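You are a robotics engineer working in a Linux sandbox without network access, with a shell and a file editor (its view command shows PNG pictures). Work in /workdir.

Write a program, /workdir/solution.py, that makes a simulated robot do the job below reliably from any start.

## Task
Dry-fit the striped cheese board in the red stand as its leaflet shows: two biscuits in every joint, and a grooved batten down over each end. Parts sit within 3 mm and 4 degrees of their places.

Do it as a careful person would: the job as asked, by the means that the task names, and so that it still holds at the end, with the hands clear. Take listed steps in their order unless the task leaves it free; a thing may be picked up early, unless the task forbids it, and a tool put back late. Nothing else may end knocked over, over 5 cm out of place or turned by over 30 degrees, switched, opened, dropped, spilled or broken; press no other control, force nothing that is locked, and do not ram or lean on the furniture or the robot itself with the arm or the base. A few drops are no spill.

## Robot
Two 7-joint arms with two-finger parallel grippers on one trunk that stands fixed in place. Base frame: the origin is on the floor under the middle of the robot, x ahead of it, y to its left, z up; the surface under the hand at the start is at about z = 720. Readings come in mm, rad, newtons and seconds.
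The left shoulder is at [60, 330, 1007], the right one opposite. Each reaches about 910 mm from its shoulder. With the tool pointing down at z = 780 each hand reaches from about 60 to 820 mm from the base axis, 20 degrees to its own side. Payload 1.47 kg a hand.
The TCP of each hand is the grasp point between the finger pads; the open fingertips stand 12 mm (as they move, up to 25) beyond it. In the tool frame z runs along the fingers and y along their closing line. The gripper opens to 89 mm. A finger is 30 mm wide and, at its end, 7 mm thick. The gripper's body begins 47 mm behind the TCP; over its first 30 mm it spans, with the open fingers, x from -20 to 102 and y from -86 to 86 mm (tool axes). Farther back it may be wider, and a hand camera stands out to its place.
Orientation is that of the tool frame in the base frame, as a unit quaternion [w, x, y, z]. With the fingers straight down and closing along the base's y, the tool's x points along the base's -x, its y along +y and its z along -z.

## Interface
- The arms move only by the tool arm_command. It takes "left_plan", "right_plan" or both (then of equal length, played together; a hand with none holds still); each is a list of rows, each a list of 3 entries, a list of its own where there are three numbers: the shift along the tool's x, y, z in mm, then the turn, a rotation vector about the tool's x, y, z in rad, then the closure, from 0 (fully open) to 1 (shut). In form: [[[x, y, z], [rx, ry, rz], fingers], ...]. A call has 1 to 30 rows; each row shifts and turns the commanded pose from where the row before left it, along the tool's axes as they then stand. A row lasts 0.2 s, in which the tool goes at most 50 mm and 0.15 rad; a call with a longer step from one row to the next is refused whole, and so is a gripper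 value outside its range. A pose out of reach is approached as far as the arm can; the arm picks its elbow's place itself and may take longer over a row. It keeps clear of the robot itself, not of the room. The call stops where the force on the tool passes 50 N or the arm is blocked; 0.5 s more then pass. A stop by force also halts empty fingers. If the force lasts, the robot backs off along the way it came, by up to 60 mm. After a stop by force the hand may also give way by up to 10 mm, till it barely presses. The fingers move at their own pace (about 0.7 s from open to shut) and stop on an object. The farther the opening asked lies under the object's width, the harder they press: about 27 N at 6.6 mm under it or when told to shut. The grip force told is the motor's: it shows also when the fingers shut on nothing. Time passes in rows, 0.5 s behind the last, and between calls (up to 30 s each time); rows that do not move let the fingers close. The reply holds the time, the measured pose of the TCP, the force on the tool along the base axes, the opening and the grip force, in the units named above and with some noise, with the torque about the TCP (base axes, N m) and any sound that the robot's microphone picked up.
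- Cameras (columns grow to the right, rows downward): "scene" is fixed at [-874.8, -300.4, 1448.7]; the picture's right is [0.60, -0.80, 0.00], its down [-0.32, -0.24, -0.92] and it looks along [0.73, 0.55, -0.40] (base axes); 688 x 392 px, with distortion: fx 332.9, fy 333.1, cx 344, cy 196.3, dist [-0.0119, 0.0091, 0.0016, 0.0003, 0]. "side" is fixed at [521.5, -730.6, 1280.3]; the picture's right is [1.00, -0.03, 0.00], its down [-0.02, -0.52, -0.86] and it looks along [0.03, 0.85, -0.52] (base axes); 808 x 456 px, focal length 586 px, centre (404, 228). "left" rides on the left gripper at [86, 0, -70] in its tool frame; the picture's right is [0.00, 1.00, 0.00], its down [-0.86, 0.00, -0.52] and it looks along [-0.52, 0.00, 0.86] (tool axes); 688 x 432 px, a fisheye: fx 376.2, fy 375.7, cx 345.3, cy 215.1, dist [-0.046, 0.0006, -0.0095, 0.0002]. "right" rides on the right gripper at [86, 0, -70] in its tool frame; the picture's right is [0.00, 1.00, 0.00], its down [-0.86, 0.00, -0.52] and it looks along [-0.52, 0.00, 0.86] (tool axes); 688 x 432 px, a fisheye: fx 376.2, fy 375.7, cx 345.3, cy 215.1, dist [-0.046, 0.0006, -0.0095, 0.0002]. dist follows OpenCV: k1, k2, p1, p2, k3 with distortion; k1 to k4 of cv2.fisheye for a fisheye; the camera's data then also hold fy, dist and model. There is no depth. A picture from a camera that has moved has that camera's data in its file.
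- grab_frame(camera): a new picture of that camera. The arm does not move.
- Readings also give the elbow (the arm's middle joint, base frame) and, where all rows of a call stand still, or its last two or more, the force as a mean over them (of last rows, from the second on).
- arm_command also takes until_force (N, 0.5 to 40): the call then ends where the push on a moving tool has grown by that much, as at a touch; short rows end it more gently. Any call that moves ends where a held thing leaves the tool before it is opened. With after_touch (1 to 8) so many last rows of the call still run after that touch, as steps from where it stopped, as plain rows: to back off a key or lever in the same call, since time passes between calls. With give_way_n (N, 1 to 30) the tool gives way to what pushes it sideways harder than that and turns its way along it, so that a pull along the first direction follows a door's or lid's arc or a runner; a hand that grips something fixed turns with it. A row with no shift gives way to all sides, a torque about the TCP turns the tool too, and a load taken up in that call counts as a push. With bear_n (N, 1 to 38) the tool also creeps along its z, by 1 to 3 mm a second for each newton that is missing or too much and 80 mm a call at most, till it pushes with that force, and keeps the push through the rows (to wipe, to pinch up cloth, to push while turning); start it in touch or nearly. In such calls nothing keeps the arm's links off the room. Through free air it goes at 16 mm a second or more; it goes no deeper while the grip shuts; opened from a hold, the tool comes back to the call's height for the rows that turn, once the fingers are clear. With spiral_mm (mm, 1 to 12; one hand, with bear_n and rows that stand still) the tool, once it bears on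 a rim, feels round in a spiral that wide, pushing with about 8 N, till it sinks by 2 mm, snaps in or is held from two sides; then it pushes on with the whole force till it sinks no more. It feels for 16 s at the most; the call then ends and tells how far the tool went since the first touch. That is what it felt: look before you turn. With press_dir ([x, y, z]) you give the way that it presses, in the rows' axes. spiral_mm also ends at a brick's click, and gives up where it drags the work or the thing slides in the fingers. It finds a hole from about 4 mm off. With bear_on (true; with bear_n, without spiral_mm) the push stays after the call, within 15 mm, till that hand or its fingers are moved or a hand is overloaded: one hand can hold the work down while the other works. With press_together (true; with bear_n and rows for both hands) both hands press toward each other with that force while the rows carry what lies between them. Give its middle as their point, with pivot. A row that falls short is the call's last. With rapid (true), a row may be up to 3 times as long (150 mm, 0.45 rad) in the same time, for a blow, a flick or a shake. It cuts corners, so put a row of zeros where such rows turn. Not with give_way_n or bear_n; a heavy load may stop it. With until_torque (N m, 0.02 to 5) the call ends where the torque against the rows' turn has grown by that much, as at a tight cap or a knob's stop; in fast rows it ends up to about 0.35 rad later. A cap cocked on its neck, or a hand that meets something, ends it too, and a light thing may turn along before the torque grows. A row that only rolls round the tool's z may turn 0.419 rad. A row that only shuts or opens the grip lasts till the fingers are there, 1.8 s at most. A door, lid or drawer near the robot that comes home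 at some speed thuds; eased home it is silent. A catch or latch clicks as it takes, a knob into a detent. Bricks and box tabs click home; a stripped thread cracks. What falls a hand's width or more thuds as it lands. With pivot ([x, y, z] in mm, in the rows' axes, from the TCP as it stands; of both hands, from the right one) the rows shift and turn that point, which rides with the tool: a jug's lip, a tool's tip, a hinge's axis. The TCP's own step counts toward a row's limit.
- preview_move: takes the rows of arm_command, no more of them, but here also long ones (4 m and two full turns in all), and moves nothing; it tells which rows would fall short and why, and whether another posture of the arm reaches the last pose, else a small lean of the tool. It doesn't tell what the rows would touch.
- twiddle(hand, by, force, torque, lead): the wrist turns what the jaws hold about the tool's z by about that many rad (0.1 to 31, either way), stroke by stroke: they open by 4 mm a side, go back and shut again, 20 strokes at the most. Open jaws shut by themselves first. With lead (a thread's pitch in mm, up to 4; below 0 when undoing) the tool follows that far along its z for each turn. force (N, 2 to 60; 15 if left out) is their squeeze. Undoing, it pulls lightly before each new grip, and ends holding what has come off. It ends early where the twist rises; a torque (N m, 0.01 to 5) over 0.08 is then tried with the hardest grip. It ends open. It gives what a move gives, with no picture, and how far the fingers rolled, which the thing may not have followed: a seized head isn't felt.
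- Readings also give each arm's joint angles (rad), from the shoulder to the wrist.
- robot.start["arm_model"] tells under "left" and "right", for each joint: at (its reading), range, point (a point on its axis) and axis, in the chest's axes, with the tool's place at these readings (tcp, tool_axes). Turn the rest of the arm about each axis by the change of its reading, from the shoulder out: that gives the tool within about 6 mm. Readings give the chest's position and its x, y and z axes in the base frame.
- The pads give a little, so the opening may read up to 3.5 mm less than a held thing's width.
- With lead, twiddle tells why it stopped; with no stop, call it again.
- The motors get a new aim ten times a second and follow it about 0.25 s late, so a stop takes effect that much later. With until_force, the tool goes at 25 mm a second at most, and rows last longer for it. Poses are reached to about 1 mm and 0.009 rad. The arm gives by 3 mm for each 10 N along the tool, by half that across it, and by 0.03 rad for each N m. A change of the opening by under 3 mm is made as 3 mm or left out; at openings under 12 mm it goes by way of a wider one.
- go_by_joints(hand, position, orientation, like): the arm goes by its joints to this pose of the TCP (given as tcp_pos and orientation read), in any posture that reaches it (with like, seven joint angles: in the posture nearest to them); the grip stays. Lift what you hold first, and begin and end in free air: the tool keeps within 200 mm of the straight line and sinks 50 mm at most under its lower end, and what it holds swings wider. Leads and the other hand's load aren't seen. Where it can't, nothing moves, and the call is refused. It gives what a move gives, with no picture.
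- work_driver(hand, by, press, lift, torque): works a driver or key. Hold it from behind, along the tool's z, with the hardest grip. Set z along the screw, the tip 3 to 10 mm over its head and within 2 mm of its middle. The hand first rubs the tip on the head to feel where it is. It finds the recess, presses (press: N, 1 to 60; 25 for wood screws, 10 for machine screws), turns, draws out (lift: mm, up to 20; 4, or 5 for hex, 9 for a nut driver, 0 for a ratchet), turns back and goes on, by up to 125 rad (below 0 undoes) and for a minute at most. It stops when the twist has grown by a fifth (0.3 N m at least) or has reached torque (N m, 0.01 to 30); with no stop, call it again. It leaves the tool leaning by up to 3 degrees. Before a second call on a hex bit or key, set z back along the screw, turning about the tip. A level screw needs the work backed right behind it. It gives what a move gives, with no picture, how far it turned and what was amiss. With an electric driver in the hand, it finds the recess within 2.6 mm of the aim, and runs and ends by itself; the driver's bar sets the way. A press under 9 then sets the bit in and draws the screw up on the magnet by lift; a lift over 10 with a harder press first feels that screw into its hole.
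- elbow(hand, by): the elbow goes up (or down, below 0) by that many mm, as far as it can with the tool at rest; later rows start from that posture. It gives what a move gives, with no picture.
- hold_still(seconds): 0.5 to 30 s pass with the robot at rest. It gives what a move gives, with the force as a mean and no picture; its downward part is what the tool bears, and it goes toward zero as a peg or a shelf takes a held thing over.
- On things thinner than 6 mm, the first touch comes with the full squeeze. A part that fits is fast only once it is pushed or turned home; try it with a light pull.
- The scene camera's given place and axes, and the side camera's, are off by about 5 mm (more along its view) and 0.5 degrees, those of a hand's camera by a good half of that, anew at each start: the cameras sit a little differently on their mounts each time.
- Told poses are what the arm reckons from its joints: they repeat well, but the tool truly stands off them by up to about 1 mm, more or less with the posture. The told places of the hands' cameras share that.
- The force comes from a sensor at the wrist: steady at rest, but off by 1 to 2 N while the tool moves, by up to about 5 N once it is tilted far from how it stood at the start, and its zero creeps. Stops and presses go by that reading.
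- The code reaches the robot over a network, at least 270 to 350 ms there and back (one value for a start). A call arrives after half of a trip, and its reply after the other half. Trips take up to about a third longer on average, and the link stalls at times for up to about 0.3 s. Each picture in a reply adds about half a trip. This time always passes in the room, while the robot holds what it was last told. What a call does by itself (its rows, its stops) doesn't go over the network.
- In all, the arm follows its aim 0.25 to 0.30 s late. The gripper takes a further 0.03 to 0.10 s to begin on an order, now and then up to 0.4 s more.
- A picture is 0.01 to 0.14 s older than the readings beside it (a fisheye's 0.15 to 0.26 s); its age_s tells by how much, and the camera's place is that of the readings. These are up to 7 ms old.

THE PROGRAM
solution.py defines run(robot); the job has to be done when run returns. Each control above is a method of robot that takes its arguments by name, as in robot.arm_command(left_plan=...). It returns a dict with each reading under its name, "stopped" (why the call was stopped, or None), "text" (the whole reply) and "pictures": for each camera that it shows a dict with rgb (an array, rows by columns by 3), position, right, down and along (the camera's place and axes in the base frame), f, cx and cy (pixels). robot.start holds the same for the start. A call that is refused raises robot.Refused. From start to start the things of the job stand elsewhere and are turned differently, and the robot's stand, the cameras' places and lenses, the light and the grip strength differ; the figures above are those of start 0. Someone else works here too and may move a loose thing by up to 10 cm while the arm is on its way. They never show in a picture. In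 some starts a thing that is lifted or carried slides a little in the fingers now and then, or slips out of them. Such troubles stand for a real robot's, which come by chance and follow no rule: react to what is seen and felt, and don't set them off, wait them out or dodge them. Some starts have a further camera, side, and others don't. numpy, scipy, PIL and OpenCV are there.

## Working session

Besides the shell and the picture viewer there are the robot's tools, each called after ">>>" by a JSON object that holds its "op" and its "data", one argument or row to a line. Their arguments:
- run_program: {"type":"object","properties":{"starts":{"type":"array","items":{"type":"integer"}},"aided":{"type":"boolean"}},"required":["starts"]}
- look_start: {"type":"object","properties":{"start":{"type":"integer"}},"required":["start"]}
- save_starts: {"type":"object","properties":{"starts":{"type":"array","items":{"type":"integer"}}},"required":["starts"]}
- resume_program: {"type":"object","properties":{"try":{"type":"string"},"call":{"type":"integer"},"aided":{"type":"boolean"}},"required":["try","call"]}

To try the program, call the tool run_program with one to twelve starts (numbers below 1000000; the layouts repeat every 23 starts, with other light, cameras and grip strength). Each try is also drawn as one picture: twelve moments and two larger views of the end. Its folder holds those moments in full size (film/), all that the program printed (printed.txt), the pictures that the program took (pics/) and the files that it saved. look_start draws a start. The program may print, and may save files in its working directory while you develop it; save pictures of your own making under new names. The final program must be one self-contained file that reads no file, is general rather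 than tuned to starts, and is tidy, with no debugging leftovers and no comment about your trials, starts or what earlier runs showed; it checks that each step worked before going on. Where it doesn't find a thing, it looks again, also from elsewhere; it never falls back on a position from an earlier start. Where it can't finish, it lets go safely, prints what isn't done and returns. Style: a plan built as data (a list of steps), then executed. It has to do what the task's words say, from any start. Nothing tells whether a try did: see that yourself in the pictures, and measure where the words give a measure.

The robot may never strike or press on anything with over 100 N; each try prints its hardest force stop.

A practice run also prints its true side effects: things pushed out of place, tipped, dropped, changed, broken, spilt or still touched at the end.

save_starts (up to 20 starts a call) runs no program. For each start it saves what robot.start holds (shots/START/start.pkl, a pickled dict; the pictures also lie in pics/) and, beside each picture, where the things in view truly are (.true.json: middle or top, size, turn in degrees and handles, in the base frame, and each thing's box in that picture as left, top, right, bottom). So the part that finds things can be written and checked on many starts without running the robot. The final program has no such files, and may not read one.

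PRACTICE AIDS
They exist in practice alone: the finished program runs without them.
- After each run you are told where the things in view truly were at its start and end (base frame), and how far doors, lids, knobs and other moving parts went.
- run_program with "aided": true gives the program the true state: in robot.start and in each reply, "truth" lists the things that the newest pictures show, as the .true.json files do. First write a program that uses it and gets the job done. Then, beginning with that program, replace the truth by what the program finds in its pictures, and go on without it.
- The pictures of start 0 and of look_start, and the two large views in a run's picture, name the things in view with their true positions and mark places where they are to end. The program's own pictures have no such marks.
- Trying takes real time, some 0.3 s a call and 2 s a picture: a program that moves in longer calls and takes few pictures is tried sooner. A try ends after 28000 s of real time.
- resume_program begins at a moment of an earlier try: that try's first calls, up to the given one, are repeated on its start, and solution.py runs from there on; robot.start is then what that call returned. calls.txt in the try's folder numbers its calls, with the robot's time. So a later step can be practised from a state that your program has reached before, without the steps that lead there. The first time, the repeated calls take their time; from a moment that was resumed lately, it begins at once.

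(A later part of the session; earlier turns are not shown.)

```bash
cd /workdir; cat src/50_job.py
```

```text
# ---------------------------------------------------------------- the job

# Where the hands look from: x, y, z and lean in degrees. The later rounds are for what the first doesn't show.
SURVEY_ROUNDS = [{"left": [(580, 400, 1020, 42), (580, 170, 1020, 42)], "right": [(580, -350, 1020, 42), (580, -120, 1020, 42)]},
                 {"left": [(690, 330, 1010, 36), (520, 60, 980, 30)], "right": [(690, -250, 1040, 36), (520, -250, 980, 30)]}]
STUDY_ANGLES = [(0, 62), (30, 38), (0, 18), (-30, 38)]  # pitch and lean in degrees
SIDE_STEP = np.array([-45.0, 0.0, 0.0])  # toward the robot, to see past a held part
SEARCH = [(0, across) for across in (0, 0.9, -0.9, 1.8, -1.8, 2.7, -2.7)]  # along and across the board
BATTEN_SEARCH = [(0.4, 0), (1.8, 0), (0.4, 0.9), (0.4, -0.9), (1.8, 1), (1.8, -1), (3.0, 0), (-1.0, 0), (0.4, 1.8), (0.4, -1.8)]
SEATED, RACKED = 5.5, 3.0  # a part that misses its joint, or its slot in the rack, stops twice as high
BATTEN_STAND_OFF = 2.5
FOLLOW = 0.4  # the share of its offset across the board that a stave passes on to the next
TOLERANCE = {STAVE_SHAPE: 1.6, BISCUIT_SHAPE: 2.3, BATTEN_SHAPE: 1.8}  # beyond which a part is set right
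WORTH_A_LOOK, LIKE_ENOUGH = 0.45, 0.6  # likenesses of stray wood to a part
DRAG_PRESS = 1.5  # mm by which the arm is made to give, for about 5 N
ATTEMPTS = 12


def eased(hand, part):
    """The tool pose that brings the held part to this pose, tilted no more than the arm's reach asks for."""
    tools = [tilted(part, tilt) * hand.load.pose.inverse() for tilt in EASED]
    return next((tool for tool in tools if hand.stretch(tool) <= MOST_STRETCH), min(tools, key=hand.stretch))


def present_hold(hand):
    """The hold that a hand has on its load."""
    return Hold(Grip(hand, hand.load.pose.inverse(), hand.grip_width, hand.origin.grip.depth, 0.0), hand.held(), 0, 0.0, 0.0)


def as_lying(load):
    """A held part turned to lie lengthwise under the tool."""
    flat = [side for side in SIDES if side.R[2, load.kind.shape.half.argmax()] == 0]
    return Part(load.kind, min(flat, key=lambda side: (side * load.pose.inverse()).R[2, 2]), True, True)


def looking_at(hand, R, point, distance):
    """The tool pose of this orientation from which the camera looks straight at a point."""
    camera = Pose(R=R) * hand.mount
    return Pose(point - camera.to_base([0, 0, distance]), R)


class Job:
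    def __init__(self, robot):
        self.hands = [Hand(robot, side) for side in ("left", "right")]
        self.steps = leaflet_steps()
        self.stand, self.rack, self.holder = None, None, None
        self.slots = []  # of the rack, as boxes
        self.bare = np.zeros((len(PlanView.X), len(PlanView.Y)), bool)
        self.loose = []
        self.fitted = {}  # for each step done, its part as seen, in the stand's axes
        self.put_in = {}  # for each step whose part has gone in, the hold by which it did
        self.doubts = []  # the places at which a part could not be taken
        self.study_turns = itertools.cycle((0.0, 0.3, -0.3))  # so that a second study of a part gives new pictures
        self.active = None

    # The scene

    def board(self, without=None):
        """The parts that have been put in."""
        return [self.fitted.get(step, step.part).carried(self.stand) for step in self.put_in if step is not without]

    def open_steps(self):
        return [step for step in self.steps if step not in self.fitted]

    def fixtures(self):
        return [box for box in (self.stand and STAND_SHAPE.box(self.stand), self.rack, self.holder) if box]

    def obstacles(self, without=None):
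        """Everything on the bench but a loose part or that of a step."""
        return self.fixtures() + [part.box for part in self.loose + self.board(without) if part is not without]

    def wooden(self, without=None):
        """The wooden things whose places are known."""
        return [part.box for part in self.loose + self.board() if part is not without]

    def stray_wood(self, views, without=None):
        hollows = [Box(self.stand.raised((STAND[2] - POCKET[2]) / 2), POCKET / 2), *self.slots]
        return StrayWood(views, self.wooden(without) + [self.holder] * bool(self.holder), self.obstacles(without), hollows)

    def use(self, hand):
        """Makes room for this hand."""
        self.active = hand
        for other in self.hands:
            if other is not hand and other.miss(other.rest) > 20.0:
                other.retire(self.obstacles() + hand.boxes())

    def get_ready(self):
        for hand in self.hands:
            hand.retire(self.obstacles())

    def overview(self, hand, stations):
        """Views of the bench from above. The first ones also show where the camera sits on the hand."""
        self.use(hand)
        hand.open(FULL_OPENING)
        shots = []
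        for *point, lean in stations:
            hand.travel(Pose(point, orientation(0, 0, math.radians(lean))), self.obstacles())
            shots.append((hand.picture(), hand.tool))
        if hand.mount is NOMINAL_MOUNT:
            mount, share = calibrate_mount([picture for picture, _ in shots])
            if share < 0.5:
                raise Mishap(f"the {hand.side} camera does not show the fingers clearly")
            hand.mount = mount
            hand.bench = PlanView(hand.view(*shots[-1])).bench
        return [hand.view(*shot).behind([part.box for part in self.board()]) for shot in shots]

    def missing(self):
        """The kinds of the parts that are neither fitted nor known on the bench, largest first."""
        kinds = Counter(step.part.kind for step in self.open_steps()) - Counter(part.kind for part in self.loose)
        return sorted(kinds.elements(), key=lambda kind: -kind.shape.half.prod())

    def survey(self):
        """Finds the stand and the parts that are not in it yet. If any is missing, it looks again from elsewhere, and
        then for parts that have fallen."""
        views, found = [], []
        for stations in SURVEY_ROUNDS:
            for hand in sorted(self.hands, key=lambda hand: hand is not self.active):
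                views += self.overview(hand, stations[hand.side])
            survey = Survey(views)
            self.bare |= survey.bare
            self.stand, self.rack = self.stand or survey.stand(), self.rack or survey.rack()
            if self.stand and self.rack:
                self.loose = found
                parts = survey.parts(self.missing(), self.rack, self.slots, self.holder, self.wooden())
                found += [part for part in parts if self.doubts_about(part) < 2]
                if not self.missing():
                    break
        if not (self.stand and self.rack):
            raise Mishap("the stand or the biscuit rack is not to be seen")
        self.holder = self.holder or holder_of([part for part in self.loose if part.kind is GROOVED_BATTEN])
        self.slots = self.slots or [part.box.grown(1.0) for part in self.loose if part.kind is OVAL_BISCUIT]
        maybe_in = [step.part.kind for step in self.open_steps() if step in self.put_in]
        for kind in self.missing():
            pose, likeness = self.stray_wood(views).find(kind.shape, self.bench_area())
            if likeness > (LIKE_ENOUGH if kind in maybe_in else WORTH_A_LOOK):
                self.loose.append(Part(kind, pose, free=True, fallen=True))
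        for part in self.loose:
            self.bare |= (part.free and not part.fallen) & (part.box.distance(PlanView.grid(part.pose.p[2])) < 30)

    def bench_area(self):
        """Where on the plan a part may lie."""
        area = cv2.morphologyEx(self.bare.astype(np.uint8), cv2.MORPH_CLOSE, np.ones((41, 41), np.uint8)) > 0
        fixtures = np.any([box.distance(PlanView.grid(box.pose.p[2])) < 30 for box in self.fixtures()], axis=0)
        return (area | fixtures) & (PlanView.X < FARTHEST_X)[:, None]

    def take_bearings(self, hand):
        """Looks closely at the stand, whose height is known, to learn how far the hand's readings are off in height."""
        self.use(hand)
        hand.open(STAVE[1], wait=False)
        R = orientation(-hand.mirror * math.pi / 2, 0, math.radians(38))
        view = hand.look_from(looking_at(hand, R, self.stand.p, 250.0), self.obstacles())
        pose, share = locate([view.behind([part.box for part in self.loose])], STAND_SHAPE, self.stand,
                             [8, 6, 5, 0, 0, 0.015], [3, 3, 3, 0.004, 0.004, 0.008], BENCH_Z + STAND[2] - 6.0)
        if share < 0.5:
            raise Mishap("the stand is not to be seen clearly")
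        hand.allow_for(pose.p[2] - self.stand.p[2])
        self.stand = squared(pose, self.stand.p[2])

    def recover(self):
        """After a mishap: empties the hand, draws it back and finds all parts anew."""
        self.clear_hand()
        self.survey()

    def clear_hand(self):
        hand = self.active
        if hand and hand.load:
            self.put_back(hand)
        elif hand:
            hand.open(hand.opening + 2 * FINGER_ROOM if hand.closure == 1.0 and hand.opening > 1.0 else hand.opening)
            hand.play([hand.within_reach(hand.aim.raised(70.0))], 20.0)

    def lay_down(self):
        """Lowers whatever a hand still holds till it touches, and lets it go."""
        for hand in self.hands:
            if hand.load:
                hand.feel(hand.within_reach(hand.aim.raised(BENCH_Z - hand.aim.p[2])), 3.0, 8.0)
                self.let_go(hand, LIFT)

    # Taking a part

    @contextlib.contextmanager
    def doubting(self, part):
        """Notes the place if a part can't be taken there."""
        try:
            yield
        except Mishap:
            self.doubts.append(part.pose.p)
            raise

    def doubts_about(self, part):
        return sum(part.box.distance(point) < 5.0 for point in self.doubts)

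    def sight(self, view, part):
        """Where a resting part is in a close picture."""
        if part.kind is GROOVED_BATTEN:
            return locate_standing_batten([view], part.pose.p, 6.0)
        shift = (min(25.0, part.kind.shape.half[0] / 3), 7.0, 7.0)
        return locate_resting([view], part.kind.shape, part.pose, shift, 0.08, part.floor)

    def look_before_taking(self, transfer):
        """Looks at the part from above its grip, and tells whether it is near enough to where it was thought to be."""
        hold, hand, part = transfer.take, transfer.take.grip.hand, transfer.take.part
        self.use(hand)
        hand.open(hold.opening, wait=False)
        top = part.pose.p + UP * (part.box.corners()[:, 2].max() - part.pose.p[2])
        distance = 205.0 if part.kind.shape is STAVE_SHAPE else 165.0
        view = hand.look_from(looking_at(hand, hold.tool().R, top, distance), self.obstacles(),
                              [hold.tool(LIFT), hold.tool()], transfer.put.tool())
        pose, share = self.sight(view, part)
        if share < 0.45:
            raise Mishap(f"the {part.kind.name} is not where it was seen")
        turned, part.pose = np.linalg.norm(turn_between(part.pose.R, pose.R)), squared(pose, part.pose.p[2])
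        return turned < 0.15

    def is_still_there(self, hold, strict):
        """Goes over the part and makes sure that nobody has moved it meanwhile."""
        hand, part = hold.grip.hand, hold.part
        hand.travel(hold.tool(hold.grip.depth + 8.0), self.obstacles())
        pose, share = locate_resting([hand.view()], part.kind.shape, part.pose, 5.0, 0.04, part.floor, whole=strict)
        return share > (0.42 if strict else 0.3) and np.linalg.norm((pose.p - part.pose.p)[:2]) < 4.0

    def take(self, hold):
        """Grips the part from above it and lifts it."""
        hand, part = hold.grip.hand, hold.part
        with self.doubting(part):
            self.grasp(hold)
        self.loose.remove(part)
        hand.origin = hold
        hand.play([hand.aim.shifted(way_up(part, hand.aim) * hold.lift)], 12.0)

    def grasp(self, hold):
        hand, part = hold.grip.hand, hold.part
        thin = part.kind is OVAL_BISCUIT and hold.grip.depth < 1.0  # the fingertips then go down till they touch
        if hand.feel(hold.tool(-4.0 * thin), 4.0 if thin else 5.0) and not (thin and hand.miss(hold.tool(-3.0)) < 6.0):
            raise Mishap(f"the {hand.side} hand met something on its way down to the {part.kind.name}")
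        hand.shut(Part(part.kind, tilted(part, hold.tilt)), hold.grip.width)

    def fetch(self, part, plan):
        """Plans a transfer of a part, looks at the part, plans again if need be, and takes it."""
        with self.doubting(part):
            for looks in range(4):
                transfer = plan()
                if transfer is None:
                    return None
                if self.look_before_taking(transfer) and self.is_still_there(transfer.take, strict=looks < 2):
                    break
            else:
                raise Mishap(f"the looks at the {part.kind.name} disagree")
        self.take(transfer.take)
        return transfer

    def let_go(self, hand, depth):
        hand.open(hand.grip_width + 2 * FINGER_ROOM)
        hand.play([hand.aim.raised(depth + 12.0)], 20.0)

    # Setting a part aside

    def obstacles_at(self, step, without):
        """What will be in the way when it is this step's turn."""
        earlier = self.steps[:self.steps.index(step)]
        due = {other.part.kind for other in earlier} - {other.part.kind for other in self.steps[len(earlier):]}
        return (self.fixtures() + [other.part.carried(self.stand).box.grown([0, 6, 0]) for other in earlier]
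                + [part.box for part in self.loose if part is not without and part.kind not in due])

    def plan_aside(self, takes, part, step):
        obstacles = self.obstacles(part)
        return plan_setting_aside(takes, step.part.carried(self.stand), Room(self.bare, obstacles).spots(Part(part.kind, part.pose)),
                                  self.hands, obstacles, self.obstacles_at(step, part))

    def set_aside(self, part, step):
        """Stands a part on the bench where it can be taken up for its step."""
        def plan():
            grips = fitting_grips(self.hands, part.kind) + carrying_grips(self.hands, part)
            return self.plan_aside(best_grips(taking_holds(grips, part), self.obstacles(part)), part, step)

        transfer = self.fetch(part, plan)
        return transfer and self.set_down(transfer.put)

    def set_down(self, hold, height=15.0):
        hand, spot = hold.grip.hand, hold.part
        tool = tilted(spot, hold.tilt) * hand.load.pose.inverse()
        hand.travel(tool.raised(height), self.obstacles(), [tool])
        hand.feel(tool.raised(-6.0), 3.0, 2.0)
        moved = Part(spot.kind, squared(hand.held().pose, spot.pose.p[2]), True, spot.fallen)
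        self.loose.append(moved)
        self.let_go(hand, hold.grip.depth)
        return moved

    def put_back(self, hand):
        """Puts a held biscuit back in the rack if it came from there, and any other part on the bench."""
        hold, kind = hand.origin, hand.load.kind
< truncated lines 292-363 >
...      """Picks a fallen part up and, unless that grip will do, passes it to the other hand. Where it lies badly for
        that, it is first laid between the hands or slid into the open. Returns the hold by which it can be fitted."""
        for _ in range(5):
            self.study(part)
            obstacles = self.obstacles(part)
            wider = [box.grown(1.5 * self.doubts_about(part)) for box in obstacles]
            for pose in part.twins(0) if part.kind is GROOVED_BATTEN else ():
                part.pose = pose
                if transfer := plan_fitting(self.hands, part, place, wider):
                    self.pick_up(transfer.take, transfer.put.tool())
                    return transfer.put
            takes = best_grips(taking_holds(rescue_grips(self.hands, part), part), wider, 8)
            if handover := plan_handover(takes, place, self.hands, self.obstacles()):
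                self.pick_up(handover.take, handover.offering)
                return self.pass_on(handover.take.grip.hand, place)
            room = Room(self.bare, obstacles)
            if transfer := plan_laying_out(takes, room.spots(part), obstacles):
                self.pick_up(transfer.take, transfer.put.tool())
                part = self.set_down(transfer.put)
            elif slide := plan_drag(self.hands, part, room, obstacles):
                self.drag(*slide)
            else:
                break
        raise Mishap(f"no hand can pick the fallen {part.kind.name} up")

    def see_offered(self, giver, handover):
        """The other hand looks twice at the part in this one. Tells whether it is about where it was assumed to be."""
        grip = handover.grip
        taker, part, shape = grip.hand, giver.held(), giver.load.kind.outline
        taker.open(grip.width + 2 * FINGER_ROOM, wait=False)
        tool, views = part.pose * grip.tool, []
        for R in (turn(0.5 * unit(np.cross(giver.tool.R[:, 2], tool.R[:, 2]))) @ tool.R, tool.R):
            looking = looking_at(taker, R, tool.p, 150.0 + 0.5 * shape.half.max())
            view = taker.look_from(looking, self.obstacles() + giver.boxes(), [tool], handover.put.tool())
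            views.append(view.behind([box.carried(giver.tool) for box in finger_boxes(giver.opening)]))
        pose = right_way_round(views, Part(part.kind, locate_offered(views, shape, part.pose)))
        giver.load.pose = giver.tool.inverse() * pose
        return np.linalg.norm(turn_between(pose.R, part.pose.R)) < 0.25 and np.linalg.norm(pose.p - part.pose.p) < 12.0

    def take_over(self, giver, handover):
        """The other hand grips the part that this one offers. Whichever is left without it draws back."""
        grip, tool = handover.put.grip, giver.held().pose * handover.grip.tool
        taker, part = grip.hand, Part(giver.load.kind, tool * grip.tool.inverse())
        taker.travel(backed_off(tool), self.obstacles() + giver.boxes(), [tool])
        try:
            if taker.feel(tool, 5.0):
                raise Mishap(f"the {taker.side} hand met something on its way to the {part.kind.name}")
            taker.shut(part, grip.width)
            taker.origin = replace(giver.origin, grip=grip)
        finally:
            empty, self.active = (giver, taker) if taker.load else (taker, giver)
            empty.open((giver.grip_width if taker.load else grip.width) + 2 * FINGER_ROOM)
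            empty.play([backed_off(empty.aim)], 12.0)
        self.use(taker)

    def pass_on(self, giver, place):
        """Passes the held part to the other hand. Returns the hold by which that one can fit it."""
        for _ in range(3):
            self.use(giver)
            handover = plan_handover([present_hold(giver)], place, self.hands, self.obstacles())
            if handover is None:
                break
            giver.travel(handover.offering, self.obstacles())
            if self.see_offered(giver, handover):
                self.take_over(giver, handover)
                return handover.put
        raise Mishap(f"the {place.kind.name} could not be passed from hand to hand")

    # Fitting a part

    def stand_in(self, view):
        """The stand's pose as this picture shows it."""
        view = view.behind([part.box for part in self.board()])
        pose, share = locate_top([view], STAND_SHAPE, self.stand, (7.0, 4.0, 0.0), 0.015, whole=False)
        return squared(pose, self.stand.p[2]) if share > 0.4 else self.stand

    def seat_in(self, view, step):
        """The stand's axes as the joint for this step has them in this picture. A biscuit goes by the stave under it;
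        other parts do so in part, to keep the board from wandering off the stand's middle."""
        staves = [part.pose for part in self.fitted.values() if part.kind.shape is STAVE_SHAPE]
        if not staves:
            return self.stand_in(view)
        top, expected = staves[-1], self.stand * staves[-1]
        along = 14.0 if step.part.kind is GROOVED_BATTEN else 5.0
        pose, share = best_fit(locate_top([view], STAVE_SHAPE, expected, (along, across, 5.0), twist, whole=False)
                               for across, twist in ((1.5, 0.012), (5.0, 0.025)))  # the joint below may outshine the top
        if share < 0.4:
            raise Mishap("the board is not to be seen clearly")
        follow = 1.0 if step.part.kind is OVAL_BISCUIT else FOLLOW
        return squared(pose, expected.p[2]) * top.inverse() * Pose.level([0, follow * top.p[1], 0], follow * top.yaw)

    def take_aim(self, hold, step):
        """Looks at the held part and the board together. Returns the part at its place, as seen, and how far the board
        overhangs that place: along the board, a batten goes by the stand."""
        hand, kind, pose = hold.grip.hand, hold.part.kind, hold.part.pose
        beside = SIDE_STEP + UP * (kind.travel + 14.0)
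        if kind is OVAL_BISCUIT:
            back = -hold.tool().R[:, 2] @ self.stand.R[:, 0]
            beside = UP * 55.0 + self.stand.R[:, 0] * (math.copysign(SLOT_OFFSET, back) - step.part.pose.p[0])
        way_in = [eased(hand, Part(kind, pose.raised(height))) for height in np.linspace(kind.travel + 4.0, 0, 3)]
        view = hand.look_from(pose.shifted(beside) * hand.load.pose.inverse(), self.obstacles(), way_in)
        expected = hand.held().pose
        seen, share = locate_held(view, kind.shape, expected)
        if share > 0.4:
            hand.load.pose = between_pads(hand.tool.inverse() * seen)
        if share <= 0.4 or (kind is GROOVED_BATTEN and np.linalg.norm(seen.p - expected.p) > 4.0):
            raise Mishap(f"the {kind.name} has slid in the fingers")
        view, in_stand = view.behind([hand.held().box.grown(1.5)]), self.stand.inverse() * pose
        goal = self.seat_in(view, step) * in_stand
        overhang = goal.to_local(self.stand_in(view).to_base(in_stand.p))[0] if kind is GROOVED_BATTEN else 0.0
        return Part(kind, goal * Pose([overhang, 0, 0])), overhang

    def lower(self, hand, goal, start, end, force):
        """Lowers the held part, feeling its way, between two heights over a pose. Returns the height it got to."""
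        hand.settle(eased(hand, Part(goal.kind, goal.pose.raised(start))), UP)
        hand.feel(eased(hand, Part(goal.kind, goal.pose.raised(end))), force, 2.0 if start - end < 30 else 5.0)
        return hand.held().pose.p[2] - goal.pose.p[2]

    def search(self, hand, goal, start, nudges, seated=SEATED):
        """Lowers the held part onto a pose, and tries a little beside it while it stops short."""
        for along, across in nudges:
            height = self.lower(hand, Part(goal.kind, goal.pose * Pose([along, across, 0])), start, -6.0, goal.kind.push)
            if height < seated:
                return True
            start = min(start, height + 5.0)
        return False

    def seat(self, hand, goal, overhang):
        """Puts the held part into its joint. A batten slides down a little off the board and closes up at the foot."""
        kind, start = goal.kind, goal.kind.travel + 4.0
        if kind is not GROOVED_BATTEN:
            return self.search(hand, goal, start, SEARCH)
        foot, stand_off = POCKET[2] + 4.0, max(BATTEN_STAND_OFF, overhang + 1.0)
        for k, (_, across) in enumerate(SEARCH):
            off = Part(kind, goal.pose * Pose([-stand_off - 0.5 * k, across, 0]))
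            height = self.lower(hand, off, start, foot, kind.push)
            if height < foot + 3.0:
                return self.search(hand, goal, foot, BATTEN_SEARCH)
            start = height + 5.0
        return False

    def see_fitted(self, step, aside):
        """Looks at a part that has been put in. Returns its pose and its place as seen, or None."""
        hold = self.put_in[step]
        hand, kind, meant = hold.grip.hand, hold.part.kind, hold.part
        top = meant.pose.raised(kind.shape.half[2]).p
        tool = looking_at(hand, hold.tool().R, top, 215.0 if kind.shape is STAVE_SHAPE else 170.0)
        view = hand.look_from(tool.shifted(SIDE_STEP * aside), self.obstacles())
        axes = self.seat_in(view.behind([meant.box]), step) if kind is OVAL_BISCUIT else self.stand_in(view)
        place = axes * self.stand.inverse() * meant.pose
        if kind is OVAL_BISCUIT:
            pose, share = locate([view], kind.shape, place, [4, 0.6, 0, 0, 0, 0], [3, 0.4, 0.7, 0.02, 0.02, 0.004], place.p[2] - 1.0)
        else:
            pose, share = locate_top([view], kind.shape, place, (8.0, 4.0, 4.0), 0.03)
        return (squared(pose, place.p[2]), place) if share > (0.4 if kind is OVAL_BISCUIT else 0.6) else None

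    def check(self, step):
        """Makes sure that a part sits in its place, and sets it right where two looks show that it doesn't."""
        hold, kind = self.put_in[step], step.part.kind
        self.use(hold.grip.hand)
        hold.grip.hand.open(hold.grip.width + 2 * FINGER_ROOM, wait=False)
        for tries_left in (2, 1, 0):
            looks = []
            for aside in (2.0, 1.0, 1.5) if kind is OVAL_BISCUIT else (0.0, 1.0, 0.5):
                look = self.see_fitted(step, aside) if len(looks) < 2 else None
                if look:
                    seen, place = look
                    offset, twist = (seen.p - place.p) @ self.stand.R, turn_between(place.R, seen.R)
                    if abs(offset[0]) < (TOLERANCE[kind.shape] if tries_left else 3.0):
                        self.fitted[step] = Part(kind, Pose(step.part.pose.p + offset, turn(twist) @ step.part.pose.R))
                        return
                    looks.append((Part(kind, seen), offset[0]))
            if not looks or not tries_left:
                break
            self.set_right(step, *looks[0])
        raise Mishap(f"the {kind.name} is not seen in its place")

    def set_right(self, step, part, offset):
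        """Takes hold of a part in the board again and moves it back along the board by most of its offset."""
        hold = Hold(self.put_in[step].grip, part, self.put_in[step].tilt, 0.0, 0.0)
        hand = hold.grip.hand
        hand.travel(hold.tool(hold.grip.depth + 8.0), self.obstacles(step))
        self.grasp(hold)
        hand.play([hand.aim.raised(4.0)])
        self.lower(hand, Part(part.kind, part.pose.shifted(-0.75 * offset * self.stand.R[:, 0])), 4.0, -6.0, part.kind.push)
        self.let_go(hand, hold.grip.depth)

    def fetch_for(self, step):
        """Gets a part for this step into a hand that can fit it."""
        kind, place = step.part.kind, step.part.carried(self.stand)
        parts = [part for part in self.loose if part.kind is kind]
        parts.sort(key=lambda part: part.pose.p[0] * (1 if kind is GROOVED_BATTEN else -1))
        if not parts:
            raise Mishap(f"no {kind.name} is to be seen")
        for part in parts:
            if part.fallen:
                return self.retrieve(part, place)
        transfer = None
        for part in parts:
            transfer = transfer or self.fetch(part, lambda: plan_fitting(self.hands, part, place, self.obstacles(part)))
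        if transfer is None:
            part = self.set_aside(parts[0], step)
            transfer = part and self.fetch(part, lambda: plan_fitting(self.hands, part, place, self.obstacles(part)))
        if transfer is None:
            raise Mishap(f"no hand can fit the {kind.name}")
        return transfer.put

    def insert(self, step):
        """Fetches a part for this step and puts it in. A batten that has met something needs a new grip."""
        if step.part.kind.shape is STAVE_SHAPE:
            self.bring_out_staves()
        hold = self.fetch_for(step)
        hand, kind = hold.grip.hand, step.part.kind
        for _ in range(1 if kind is GROOVED_BATTEN else 2):
            goal, overhang = self.take_aim(hold, step)
            self.put_in[step] = hold  # should it slip out now, it may well drop into its place
            if self.seat(hand, goal, overhang):
                return self.let_go(hand, hold.grip.depth)
            del self.put_in[step]
            hand.play([eased(hand, Part(kind, goal.pose.raised(kind.travel + 10.0)))], 12.0)
        raise Mishap(f"the {kind.name} does not go in")

    def fit(self, step):
        """Does a step and checks it. A part that went in counts as fallen out again if none is missing on the bench."""
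        kind = step.part.kind
        if [part.kind for part in self.loose].count(kind) == [other.part.kind for other in self.open_steps()].count(kind):
            self.put_in.pop(step, None)
        if step not in self.put_in:
            self.insert(step)
        self.check(step)

    def look_over(self):
        """Makes sure that neither batten has pushed the other out of its place."""
        for step in sorted(self.steps[-2:], key=lambda step: step in self.fitted):
            self.fitted.pop(step, None)
            self.fit(step)


def run(robot):
    job = Job(robot)
    plan = [("bring the hands to the bench", job.get_ready),
            ("find the parts", job.survey),
            *[(f"take the {hand.side} hand's bearings", functools.partial(job.take_bearings, hand)) for hand in job.hands[::-1]],
            *[(f"fit {step.name}", functools.partial(job.fit, step)) for step in job.steps],
            ("look the battens over", job.look_over),
            ("take the hands away", job.get_ready)]
    for done, (name, action) in enumerate(plan):
        for attempt in range(ATTEMPTS):
            try:
                if attempt:
                    job.recover()
                action()
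                break
            except (Mishap, robot.Refused) as trouble:
                print(f"{name}: {trouble}")
        else:
            for last_action in (job.clear_hand, job.lay_down, job.get_ready):
                with contextlib.suppress(Mishap, robot.Refused):
                    last_action()
            print("Not done: " + "; ".join(name for name, _ in plan[done:]))
            return
    print("The board is dry-fitted.")
```

```bash
cd /workdir; sed -n 288,366p src/50_job.py
```

```text
    def put_back(self, hand):
        """Puts a held biscuit back in the rack if it came from there, and any other part on the bench."""
        hold, kind = hand.origin, hand.load.kind
        self.use(hand)
        hand.play([hand.within_reach(hand.aim.raised(min(kind.travel + 20.0, 1100.0 - hand.aim.p[2])))], 12.0)
        if kind is OVAL_BISCUIT and not hold.part.fallen:
            hand.travel(eased(hand, Part(kind, hold.part.pose.raised(30.0))), self.obstacles())
            self.search(hand, hold.part, 26.0, SEARCH, RACKED)
            return self.let_go(hand, hold.grip.depth)
        step, held = next(step for step in self.open_steps() if step.part.kind is kind), [present_hold(hand)]
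        transfer = (kind is not OVAL_BISCUIT and self.plan_aside(held, hand.load, step)
                    or plan_laying_out(held, Room(self.bare, self.obstacles()).spots(as_lying(hand.load)), self.obstacles()))
        if not transfer and (hold.part.fallen or not hold.part.free):
            raise Mishap(f"there is no room to put the {kind.name} down")
        self.set_down(transfer.put if transfer else hold, 45.0)

    def stave_steps(self):
        """Each loose stave with the step that it is meant for: of two alike, the harder one to get goes first."""
        pairs, left = [], sorted(self.loose, key=lambda part: -part.pose.p[0])
        for step in self.steps:
            part = next((part for part in left if part.kind is step.part.kind), None)
            if step not in self.fitted and part and part.kind.shape is STAVE_SHAPE:
                pairs.append((part, step))
                left.remove(part)
        return pairs

    def bring_out_staves(self):
        """Moves the staves that the rising board would shut in."""
        for part, step in self.stave_steps()[1:]:
            if not (part.fallen or plan_fitting(self.hands, part, step.part.carried(self.stand), self.obstacles_at(step, part))):
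                self.set_aside(part, step)

    # Getting a fallen part back

    def study(self, part):
        """Locates a fallen part by looking at it closely from several sides."""
        hand = min(self.hands, key=lambda hand: np.linalg.norm(hand.shoulder - part.pose.p))
        self.use(hand)
        hand.open(FULL_OPENING, wait=False)
        shape, views = part.kind.outline, []
        azimuth = math.atan2(*(part.pose.p - hand.shoulder)[1::-1]) + next(self.study_turns)
        for pitch, lean in np.radians(STUDY_ANGLES):
            tool = looking_at(hand, orientation(azimuth, pitch, lean), part.pose.p, 130.0 + shape.half.max())
            with contextlib.suppress(Mishap):
                views.append(hand.look_from(tool, self.obstacles()))
        wood = self.stray_wood(views, part)
        near = np.linalg.norm(PlanView.grid(part.pose.p[2]) - part.pose.p, axis=-1) < 50.0 + 1.5 * shape.half.max()
        pose, likeness = wood.find(shape, self.bench_area() & near) if len(views) > 1 else (None, 0.0)
        if likeness < LIKE_ENOUGH:
            raise Mishap(f"the fallen {part.kind.name} is not to be seen clearly")
        part.pose = wood.sharpened(shape, pose)
        part.pose = right_way_round(wood.views, part)

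    def pick_up(self, hold, carry):
        hand = hold.grip.hand
        self.use(hand)
        hand.open(hold.opening)
        hand.travel(hold.tool(LIFT), self.obstacles(), [hold.tool()], carry)
        self.take(hold)

    def drag(self, hold, shift):
        """Sets the fingertips on a part and slides it along."""
        hand, part = hold.grip.hand, hold.part
        self.use(hand)
        hand.open(0.0)
        hand.travel(hold.tool(LIFT), self.obstacles(), [hold.tool(), hold.tool().shifted(shift)])
        if hand.feel(hold.tool(-8.0), 3.0):
            start = hand.aim.raised(-DRAG_PRESS)
            hand.play([start])
            hand.feel(start.shifted(shift), 15.0, 8.0)
            part.pose = part.pose.shifted((hand.tool.p - start.p) * [1, 1, 0])
        hand.play([hand.within_reach(hand.aim.raised(LIFT))], 12.0)

    def retrieve(self, part, place):
        """Picks a fallen part up and, unless that grip will do, passes it to the other hand. Where it lies badly for
        that, it is first laid between the hands or slid into the open. Returns the hold by which it can be fitted."""
        for _ in range(5):
            self.study(part)
```

```bash
cd /workdir; cat src/30_hand.py src/16_parts.py src/14_gripper.py
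```

```text
# ---------------------------------------------------------------- moving a hand

FINGERS_DOWN = np.diag([1.0, -1.0, -1.0])
ROW_SHIFT, ROW_TURN, MOST_ROWS = 42.0, 0.14, 30
WIDE_BERTH, RUN_UP, CARRY_HEIGHT = 15.0, 45.0, 90.0
REST_POSTURE = np.array([-0.1, 0.0, -0.1, 2.02, 0.0, 0.89, -0.2])  # the upper arm stands upright
FRESH_POSTURES = np.array([[-0.1, -0.3, -0.1, 2.15, 0.0, 0.89, -0.2], [0.7, -0.4, -0.9, 2.15, -0.3, 0.9, 0.0],
                           [-0.9, -0.4, 0.7, 2.15, 0.3, 0.9, -0.4]])  # elbow up, out and in


class Mishap(Exception):
    """Something went otherwise than planned; the step may be tried again."""


def orientation(azimuth, pitch, lean):
    """Fingers down and the camera toward the azimuth; then pitched sideways, and leant to point under the camera."""
    return Rotation.from_euler("ZXY", [azimuth, pitch, -lean]).as_matrix() @ FINGERS_DOWN


def stance_of(tool, azimuth_near):
    """A tool pose as position, azimuth, pitch and lean."""
    azimuth, pitch, lean = Rotation.from_matrix(tool.R @ FINGERS_DOWN).as_euler("ZXY")
    return np.array([*tool.p, azimuth_near + math.remainder(azimuth - azimuth_near, math.tau), pitch, -lean])


def backed_off(tool, by=RUN_UP):
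    return tool * Pose([0, 0, -by])


def between_pads(pose):
    """A pose in tool axes, centred and squared as the closing fingers leave it."""
    across = pose.R[:, np.abs(pose.R[1]).argmax()]
    return Pose(pose.p * [1, 0, 1], turn(np.cross(across * np.sign(across[1]), [0, 1, 0])) @ pose.R)


class Hull:
    """Points over the gripper, at one opening or several, and its load, in tool axes, each with the room that it needs."""

    def __init__(self, openings, load=None):
        groups = [(BODY, 22.0, 6.0), ([load.box] if load else [], 8.0, 1.0)]
        for fingers in map(finger_boxes, np.atleast_1d(openings)):
            groups += [(fingers[:6], 6.0, 1.5), (fingers[6:], 14.0, 4.0)]
        clouds = [(box.points(spacing), room) for boxes, spacing, room in groups for box in boxes]
        self.points = np.concatenate([points for points, _ in clouds])
        self.room = np.concatenate([np.full(len(points), room) for points, room in clouds])


class Hand:
    """One arm with its gripper and camera."""

    def __init__(self, robot, side):
        self.robot, self.side = robot, side
        self.mirror = 1.0 if side == "left" else -1.0
        self.shoulder = SHOULDER * [1, self.mirror, 1]
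        self.arm, self.mount, self.bench = Arm(robot.start, side), NOMINAL_MOUNT, None
        self.rest = self.arm.place(REST_POSTURE)[0]
        self.closure, self.load, self.grip_width, self.origin = 0.0, None, 0.0, None
        self.height_error = 0.0  # of the readings
        self.read(robot.start)
        self.aim = self.tool
        self.azimuth = stance_of(self.tool, self.mirror * self.joints[6])[3]

    def read(self, reply):
        w, x, y, z = reply[self.side + "_orientation"]
        self.tool = Pose(reply[self.side + "_tcp_pos"], Rotation.from_quat([x, y, z, w]).as_matrix()).raised(-self.height_error)
        self.force = np.array(reply[self.side + "_ft_force"])
        self.opening = reply[self.side + "_gripper_width"]
        self.joints = np.array(reply[self.side + "_joint angles"])
        self.stopped = reply["stopped"]

    def allow_for(self, height_error):
        self.height_error += height_error
        self.tool, self.aim = self.tool.raised(-height_error), self.aim.raised(-height_error)

    # Room and reach

    def stretch(self, tool):
        wrist = tool.to_local(self.shoulder) + [0, 0, WRIST_BEHIND]
        return math.hypot(math.hypot(wrist[0], wrist[1]) - WRIST_OFFSET, wrist[2])

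    def within_reach(self, tool):
        """The pose, drawn in toward the shoulder as far as it has to be."""
        while self.stretch(tool) > MOST_STRETCH:
            inward = (self.shoulder - tool.to_base([0, 0, -WRIST_BEHIND])) * [1, 1, 0.2]
            tool = tool.shifted(2.0 * inward / np.linalg.norm(inward))
        return tool

    def clearance(self, tool, hull, obstacles):
        """The least room to spare between the bench or an obstacle and the gripper, its load or the forearm."""
        wrist = tool.to_base([0, 0, -WRIST_BEHIND])
        points = np.concatenate([tool.to_base(hull.points), wrist + np.outer([0.1, 0.2, 0.3], self.shoulder - wrist)])
        room = np.concatenate([hull.room, [55.0] * 3])
        least = min(WIDE_BERTH, np.min(points[:, 2] - room) - BENCH_Z)
        for box in obstacles:
            near = np.abs(points - box.pose.p).max(1) < np.linalg.norm(box.half) + room + WIDE_BERTH
            if near.any():
                least = min(least, np.min(box.distance(points[near]) - room[near]))
        return least

    def hull(self):
        """The gripper as it travels. Nothing may get between empty fingers, which may still be opening."""
        widest = max(self.opening, (1.0 - self.closure) * FULL_OPENING)
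        return Hull(self.opening if self.load else np.arange(widest, -1.0, -44.0), self.load)

    def boxes(self):
        """The gripper and its load as obstacles for the other hand."""
        return [box.carried(self.tool) for box in BODY + finger_boxes(self.opening) + ([self.load.box] if self.load else [])]

    # Moves

    def play(self, poses, step=ROW_SHIFT, **options):
        """Takes the tool through the poses. A pose given twice makes it stand still for a row."""
        rows = []
        for pose in poses:
            start, spin = self.aim, Rotation.from_matrix(self.aim.R.T @ pose.R).as_rotvec()
            count = max(1, math.ceil(max(np.linalg.norm(pose.p - start.p) / step, np.linalg.norm(spin) / ROW_TURN)))
            for k in range(1, count + 1):
                rows.append([self.aim.to_local(self.aim.p + (pose.p - start.p) / count).tolist(),
                             (spin / count).tolist(), self.closure])
                self.aim = Pose(start.p + (pose.p - start.p) * k / count, start.R @ turn(spin * k / count))
            self.azimuth = stance_of(pose, self.azimuth)[3]
        for first in range(0, len(rows), MOST_ROWS):
            self.read(self.robot.arm_command(**{self.side + "_plan": rows[first:first + MOST_ROWS]}, **options))
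            if self.stopped:
                break
        if self.stopped or self.miss(self.aim) > 5.0:
            self.aim = self.tool
        self.check_load()

    def miss(self, goal):
        """How far the fingers, or the ends of a stave in them, are from where they should be."""
        return np.linalg.norm(goal.p - self.tool.p) + 60.0 * np.linalg.norm(turn_between(goal.R, self.tool.R))

    def check_load(self):
        if self.load and self.closure == 1.0 and self.opening < 0.5 * self.grip_width:
            name, self.load = self.load.kind.name, None
            raise Mishap(f"the {name} has left the {self.side} hand")

    def routes(self, start, end):
        """Ways between two stances, two poses to a row: straight, or up, across and down at growing heights."""
        ways = [[start, end]]
        for lift in (0, 30, 60, 100, 150, 210):
            height = max(start[2], end[2]) + lift
            ways.append([start, *[np.where(np.arange(6) == 2, height, s) for s in (start, end)], end])
        for way in ways:
            legs = []
            for a, b in zip(way, way[1:]):
                rows = max(np.linalg.norm(b[:3] - a[:3]) / ROW_SHIFT, np.linalg.norm(b[3:] - a[3:]) / ROW_TURN)
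                if rows > 1e-3:
                    stances = np.linspace(a, b, 2 * math.ceil(rows * 1.02) + 1)[1:]
                    legs.append([self.within_reach(Pose(s[:3], orientation(*s[3:]))) for s in stances])
            yield legs

    def way(self, start, azimuth, goal, obstacles):
        """The rows of the lowest way between two poses that gives the obstacles a wide berth."""
        hull = self.hull()
        ends = [(end.p, self.clearance(end, hull, obstacles)) for end in (start, goal)]
        best, best_spare = None, -np.inf
        for legs in self.routes(stance_of(start, azimuth), stance_of(goal, -0.4 * self.mirror)):
            spare = 0.0
            for pose in itertools.chain(*legs):
                wanted = min(WIDE_BERTH, *[room + 0.3 * np.linalg.norm(pose.p - p) for p, room in ends]) - 1.0
                room = self.clearance(pose, hull, obstacles)
                spare = min(spare, room - wanted if room > min(0.0, ends[0][1] - 0.5) else -np.inf)
                if spare <= best_spare:
                    break
            if spare > best_spare:
                best, best_spare = legs, spare
            if spare == 0.0:
                break
        if best is None:
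            raise Mishap(f"the {self.side} hand has no clear way")
        return [pose for leg in best for pose in (*leg[1::2], leg[-1])] + [goal]

    def straight(self, *poses):
        """The poses on the straight way from each of these to the next."""
        stances = [stance_of(pose, -0.4 * self.mirror) for pose in poses]
        return [pose for ends in zip(stances, stances[1:]) for leg in next(self.routes(*ends)) for pose in leg]

    def ease(self, joints, *legs):
        """For each leg of poses that the arm gets through uncramped: whether it would get back to rest from there, too."""
        ease = []
        for poses in legs:
            joints = self.arm.follow(joints, poses)
            if joints is None:
                break
            at_rest = self.arm.follow(joints, self.straight(poses[-1], self.rest))
            ease.append(at_rest is not None and at_rest[5] > 0)
        return ease

    def can_take(self, tool, load, obstacles):
        """Whether the hand can bring a load to this pose with ease and with room all round."""
        if self.stretch(tool) > EASY_STRETCH or self.clearance(tool, Hull(STAVE[2], load), obstacles) < WIDE_BERTH:
            return False
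        return self.ease(FRESH_POSTURES[0], self.straight(self.rest, tool)) == [True]

    def travel(self, goal, obstacles, then=(), carry=None):
        """Goes to a pose, from which it can then go through further ones, and carry a load on to a last one. Where
        the arm would get cramped, it first takes a fresh posture."""
        goal = self.within_reach(goal)
        way, fresh = self.way(self.aim, self.azimuth, goal, obstacles), None
        onward = []
        if carry:
            height = max(then[-1].p[2], carry.p[2]) + CARRY_HEIGHT
            onward.append(self.straight(then[-1], *[end.raised(height - end.p[2]) for end in (then[-1], carry)], carry))
        best = self.ease(self.joints, [*way, *then], *onward)
        for posture in FRESH_POSTURES:
            if best < [True] * (1 + len(onward)):
                ease = self.ease(posture, [*self.way(self.arm.place(posture)[0], 0.0, goal, obstacles), *then], *onward)
                best, fresh = (ease, posture) if ease > best else (best, fresh)
        if fresh is not None:
            self.take_posture(fresh, obstacles)
            way = self.way(self.aim, self.azimuth, goal, obstacles)
        self.play(way)
        if self.miss(goal) > 6.0:
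            raise Mishap(f"the {self.side} hand did not arrive ({self.stopped or 'out of reach'})")

    def retire(self, obstacles):
        """Goes to its rest. Where it is hemmed in, it first backs out."""
        try:
            way = self.way(self.aim, self.azimuth, self.rest, obstacles)
        except Mishap:
            self.play([self.within_reach(backed_off(self.aim))], 12.0)
            way = self.way(self.aim, self.azimuth, self.rest, obstacles)
        self.play(way)

    def take_posture(self, joints, obstacles):
        """Unwinds the arm, by way of its rest. If the robot finds no way from there, the arm stays as it is."""
        self.retire(obstacles)
        tool = self.arm.place(joints)[0]
        x, y, z, w = Rotation.from_matrix(tool.R).as_quat().tolist()
        with contextlib.suppress(self.robot.Refused):
            self.read(self.robot.elbow(hand=self.side, by=100.0))
            self.read(self.robot.go_by_joints(hand=self.side, position=tool.raised(self.height_error).p.tolist(),
                                              orientation=[w, x, y, z], like=joints.tolist()))
            self.aim = tool if self.miss(tool) < 5.0 else self.tool
        self.check_load()

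    def settle(self, goal, away, tolerance=0.7):
        """Goes to a nearby pose closely. Tiny moves stall in the joints, so each correction backs away first."""
        self.play([goal] * 3)
        for _ in range(2):
            if self.miss(goal) > tolerance:
                self.aim = self.tool
                self.play([goal.shifted(away * 10.0), goal, goal, goal])

    def feel(self, goal, force, step=4.0):
        """Goes to a pose slowly, and stops at a touch."""
        self.play([goal], step, until_force=force)
        return bool(self.stopped)

    def open(self, opening, wait=True):
        """Sets the opening, now or during the next move."""
        self.closure, self.load = 1.0 - min(opening / FULL_OPENING, 1.0), None
        if wait and abs(self.opening - opening) > 2.0:
            self.play([self.aim])

    def shut(self, part, width):
        """Grips a part, given in the base frame, across this width."""
        self.closure = 1.0
        self.play([self.aim])
        if not -3.5 < self.opening - width < 2.0 or self.opening < 1.5:
            raise Mishap(f"the {self.side} hand did not get the {part.kind.name} (opening {self.opening:.1f})")
        self.load, self.grip_width = Part(part.kind, between_pads(self.tool.inverse() * part.pose)), width

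    def held(self):
        return self.load.carried(self.tool)

    # Pictures

    def look_from(self, tool, obstacles, then=(), carry=None):
        """A view from this tool pose, or from as far above it as there is room."""
        hull = self.hull()
        poses = (self.within_reach(tool.raised(height)) for height in range(0, 100, 8))
        self.travel(next((pose for pose in poses if self.clearance(pose, hull, obstacles) > 3.0), tool), obstacles, then, carry)
        return self.view()

    def picture(self):
        return self.robot.grab_frame(camera=self.side)["pictures"][self.side]

    def view(self, picture=None, tool=None):
        """A new view, or that of a picture taken earlier from this tool pose."""
        picture, tool = picture or self.picture(), tool or self.tool
        fingers = [box.grown(0.7).carried(tool) for box in finger_boxes(self.opening)]
        return View(picture, tool * self.mount, self.bench).behind(fingers)


# ---------------------------------------------------------------- the parts and the leaflet

@dataclass(eq=False)
class Kind:
    """A kind of part and how it is handled."""
    name: str
    wood: str
    shape: Shape
    symmetries: tuple  # the axes about which a half turn leaves it the same
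    leans: tuple  # of the tool toward its far end, in degrees, best first
    spots: tuple  # for the fingertips, best first: how far along it and how far down its sides
    slack_axis: int  # about which it may be tilted a little as it goes in
    travel: float  # how far it goes down into its joint
    push: float  # the force that seats it, in N

    @property
    def outline(self):
        """Its shape without what tells its sides apart."""
        return BATTEN_OUTLINE if self.shape is BATTEN_SHAPE else self.shape


def stave_kind(name, wood, symmetries):
    spots = tuple((along, 19.0) for along in (0, -15, 15, -30, 30, -45))
    return Kind(name, wood, STAVE_SHAPE, symmetries, (38, 44, 50, 56, 30), spots, 0, POCKET[2], 8.0)


BOTTOM_STAVE = stave_kind("slotted walnut stave", "walnut", (2,))
TOP_STAVE = stave_kind("plain walnut stave", "walnut", (2,))
MAPLE_STAVE = stave_kind("maple stave", "maple", (0, 1, 2))
CHERRY_STAVE = stave_kind("cherry stave", "cherry", (0, 1, 2))
OVAL_BISCUIT = Kind("biscuit", "beech", BISCUIT_SHAPE, (0, 1, 2), (40, 46, 52, 58, 32, 24), ((3, 9.0),),
                    0, BISCUIT[2] / 2, 4.0)
GROOVED_BATTEN = Kind("batten", "oak", BATTEN_SHAPE, (0,), (42, 36, 48, 54, 30, 60, 68), ((-2, 48), (-2, 60), (-2, 72)),
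                      2, BATTEN[2], 8.0)


@dataclass(eq=False)
class Part:
    kind: Kind
    pose: Pose
    free: bool = False  # not in a rack, holder or joint
    fallen: bool = False  # not upright

    @property
    def box(self):
        return self.kind.shape.box(self.pose)

    @property
    def floor(self):
        """The height from which it is in sight."""
        return 2.0 + (BENCH_Z if self.free else HOLDER_Z if self.kind is GROOVED_BATTEN else BENCH_Z + RACK[2] - 1.0)

    def carried(self, frame):
        return Part(self.kind, frame * self.pose)

    def twins(self, axis):
        """Its pose, and that after a half turn about this axis if it would look the same then."""
        return [self.pose, *[self.pose.half_turned(axis)] * (axis in self.kind.symmetries)]


@dataclass(eq=False)
class Step:
    """One step of the leaflet: a part, at its place in the stand's axes."""
    name: str
    part: Part


def leaflet_steps():
    steps, floor = [], STAND[2] / 2 - POCKET[2]
    for level, kind in enumerate((BOTTOM_STAVE, MAPLE_STAVE, CHERRY_STAVE, MAPLE_STAVE, TOP_STAVE)):
        joint = floor + level * STAVE[2]
        for end, way in (("left", 1), ("right", -1)) if level else ():
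            steps.append(Step(f"{end} biscuit of joint {level}", Part(OVAL_BISCUIT, Pose([way * SLOT_OFFSET, 0, joint]))))
        steps.append(Step(f"stave {level + 1}, the {kind.name}", Part(kind, Pose([0, 0, joint + STAVE[2] / 2]))))
    batten = Pose([-(STAVE[0] + BATTEN[0]) / 2 - BATTEN_PLAY, 0, floor + BATTEN[2] / 2])
    for end, yaw in (("right", 0.0), ("left", math.pi)):
        steps.append(Step(f"{end} batten", Part(GROOVED_BATTEN, Pose(R=turn(UP * yaw)) * batten)))
    return steps


# ---------------------------------------------------------------- the gripper and its camera

FULL_OPENING = 89.0
FINGER_REACH = 24.5  # from the TCP to the fingertips, nearly shut
FINGER_WIDTH = 30.0
CAMERA_TILT = math.radians(31.1)
NOMINAL_MOUNT = Pose([86, 0, -70], turn([0, -CAMERA_TILT, 0]) @ turn([0, 0, math.pi / 2]))
BODY = [Box.between((-25, -56, -100), (35, 56, -45)), Box.between((-40, -42, -200), (40, 42, -90)),
        Box.between((30, -16, -100), (112, 16, -62)), Box.between((-55, -55, -300), (55, 55, -200))]


def finger_reach(opening):
    return FINGER_REACH - 14.0 * (opening / FULL_OPENING) ** 2.2


def finger_boxes(opening):
    """The fingers and their links in tool axes."""
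    tip, x, y = finger_reach(opening), FINGER_WIDTH / 2, opening / 2
    stages = [(x, 7.5, tip - 20, tip), (8.5, 13.3, tip - 20, tip - 6.5), (x, 13.5, tip - 45, tip - 16),
              (x, 28.0, tip - 62, tip - 40), (x, 53.0 - 0.25 * y, -80, -38)]
    return [Box.between((-half_width, side * y, low), (half_width, side * (y + thickness), high))
            for half_width, thickness, low, high in stages for side in (1, -1)]


def open_finger_edges():
    """What the camera sees of the fully open fingers against the background, in tool axes."""
    lines = [((15, 47.3, 10.2), (15, 50.8, 10.2), 1, (0, 0, 1)),
             ((11, 44.4, 10.2), (-9, 44.4, 10.1), 3, (0, 0, 1)),
             ((-14.25, 44.4, 5), (-14.25, 44.4, -20), 4, (-1, 0, 0)),
             ((15, 52.1, 8.5), (15, 52.1, -5), 2, (0, 1, 0)),
             ((15, 53.1, -9), (15, 53.15, -27), 3, (0, 1, 0)),
             ((9, 65.2, -36.8), (9, 71.5, -43.1), 2, (0, 0.74, 0.67))]
    pieces = facing(np.array([piece for line in lines for piece in cut_edge(*line)]), NOMINAL_MOUNT.p)
    return np.concatenate([pieces, pieces * [1, -1, 1]])


def calibrate_mount(pictures):
    """Where the camera truly sits on the hand, from the open fingers, and the share of their edges found."""
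    view, edges = View(pictures[0], NOMINAL_MOUNT), open_finger_edges()
    view.rgb = np.mean([picture["rgb"] for picture in pictures], axis=0, dtype=np.float32)
    across = np.arange(-7, 7.1, 0.4)
    grid = np.stack(np.meshgrid(across, across, np.arange(-8, 8.1, 1.0)), -1).reshape(-1, 3)
    score = Profiles(view, Pose(), edges, 10.0, brighter_outside=True).support(-grid @ NOMINAL_MOUNT.R.T @ edges[:, 2].T)
    view.camera = NOMINAL_MOUNT.nudged([*grid[score.argmax()], 0, 0, 0])
    for reach in (1.5, 0.9):
        pieces, pixels = Profiles(view, Pose(), edges, reach, brighter_outside=True).peaks(2.0)

        def gaps(x):
            return edge_gaps(view, NOMINAL_MOUNT.nudged(x[:6]), Pose(), pieces, pixels) - x[6]

        step = solve(gaps, [3, 3, 4, 0.005, 0.005, 0.005, 0.2])
        view.camera = NOMINAL_MOUNT.nudged(step[:6])
    return view.camera, np.sum(np.abs(gaps(step)) < 0.8) / len(edges)
```

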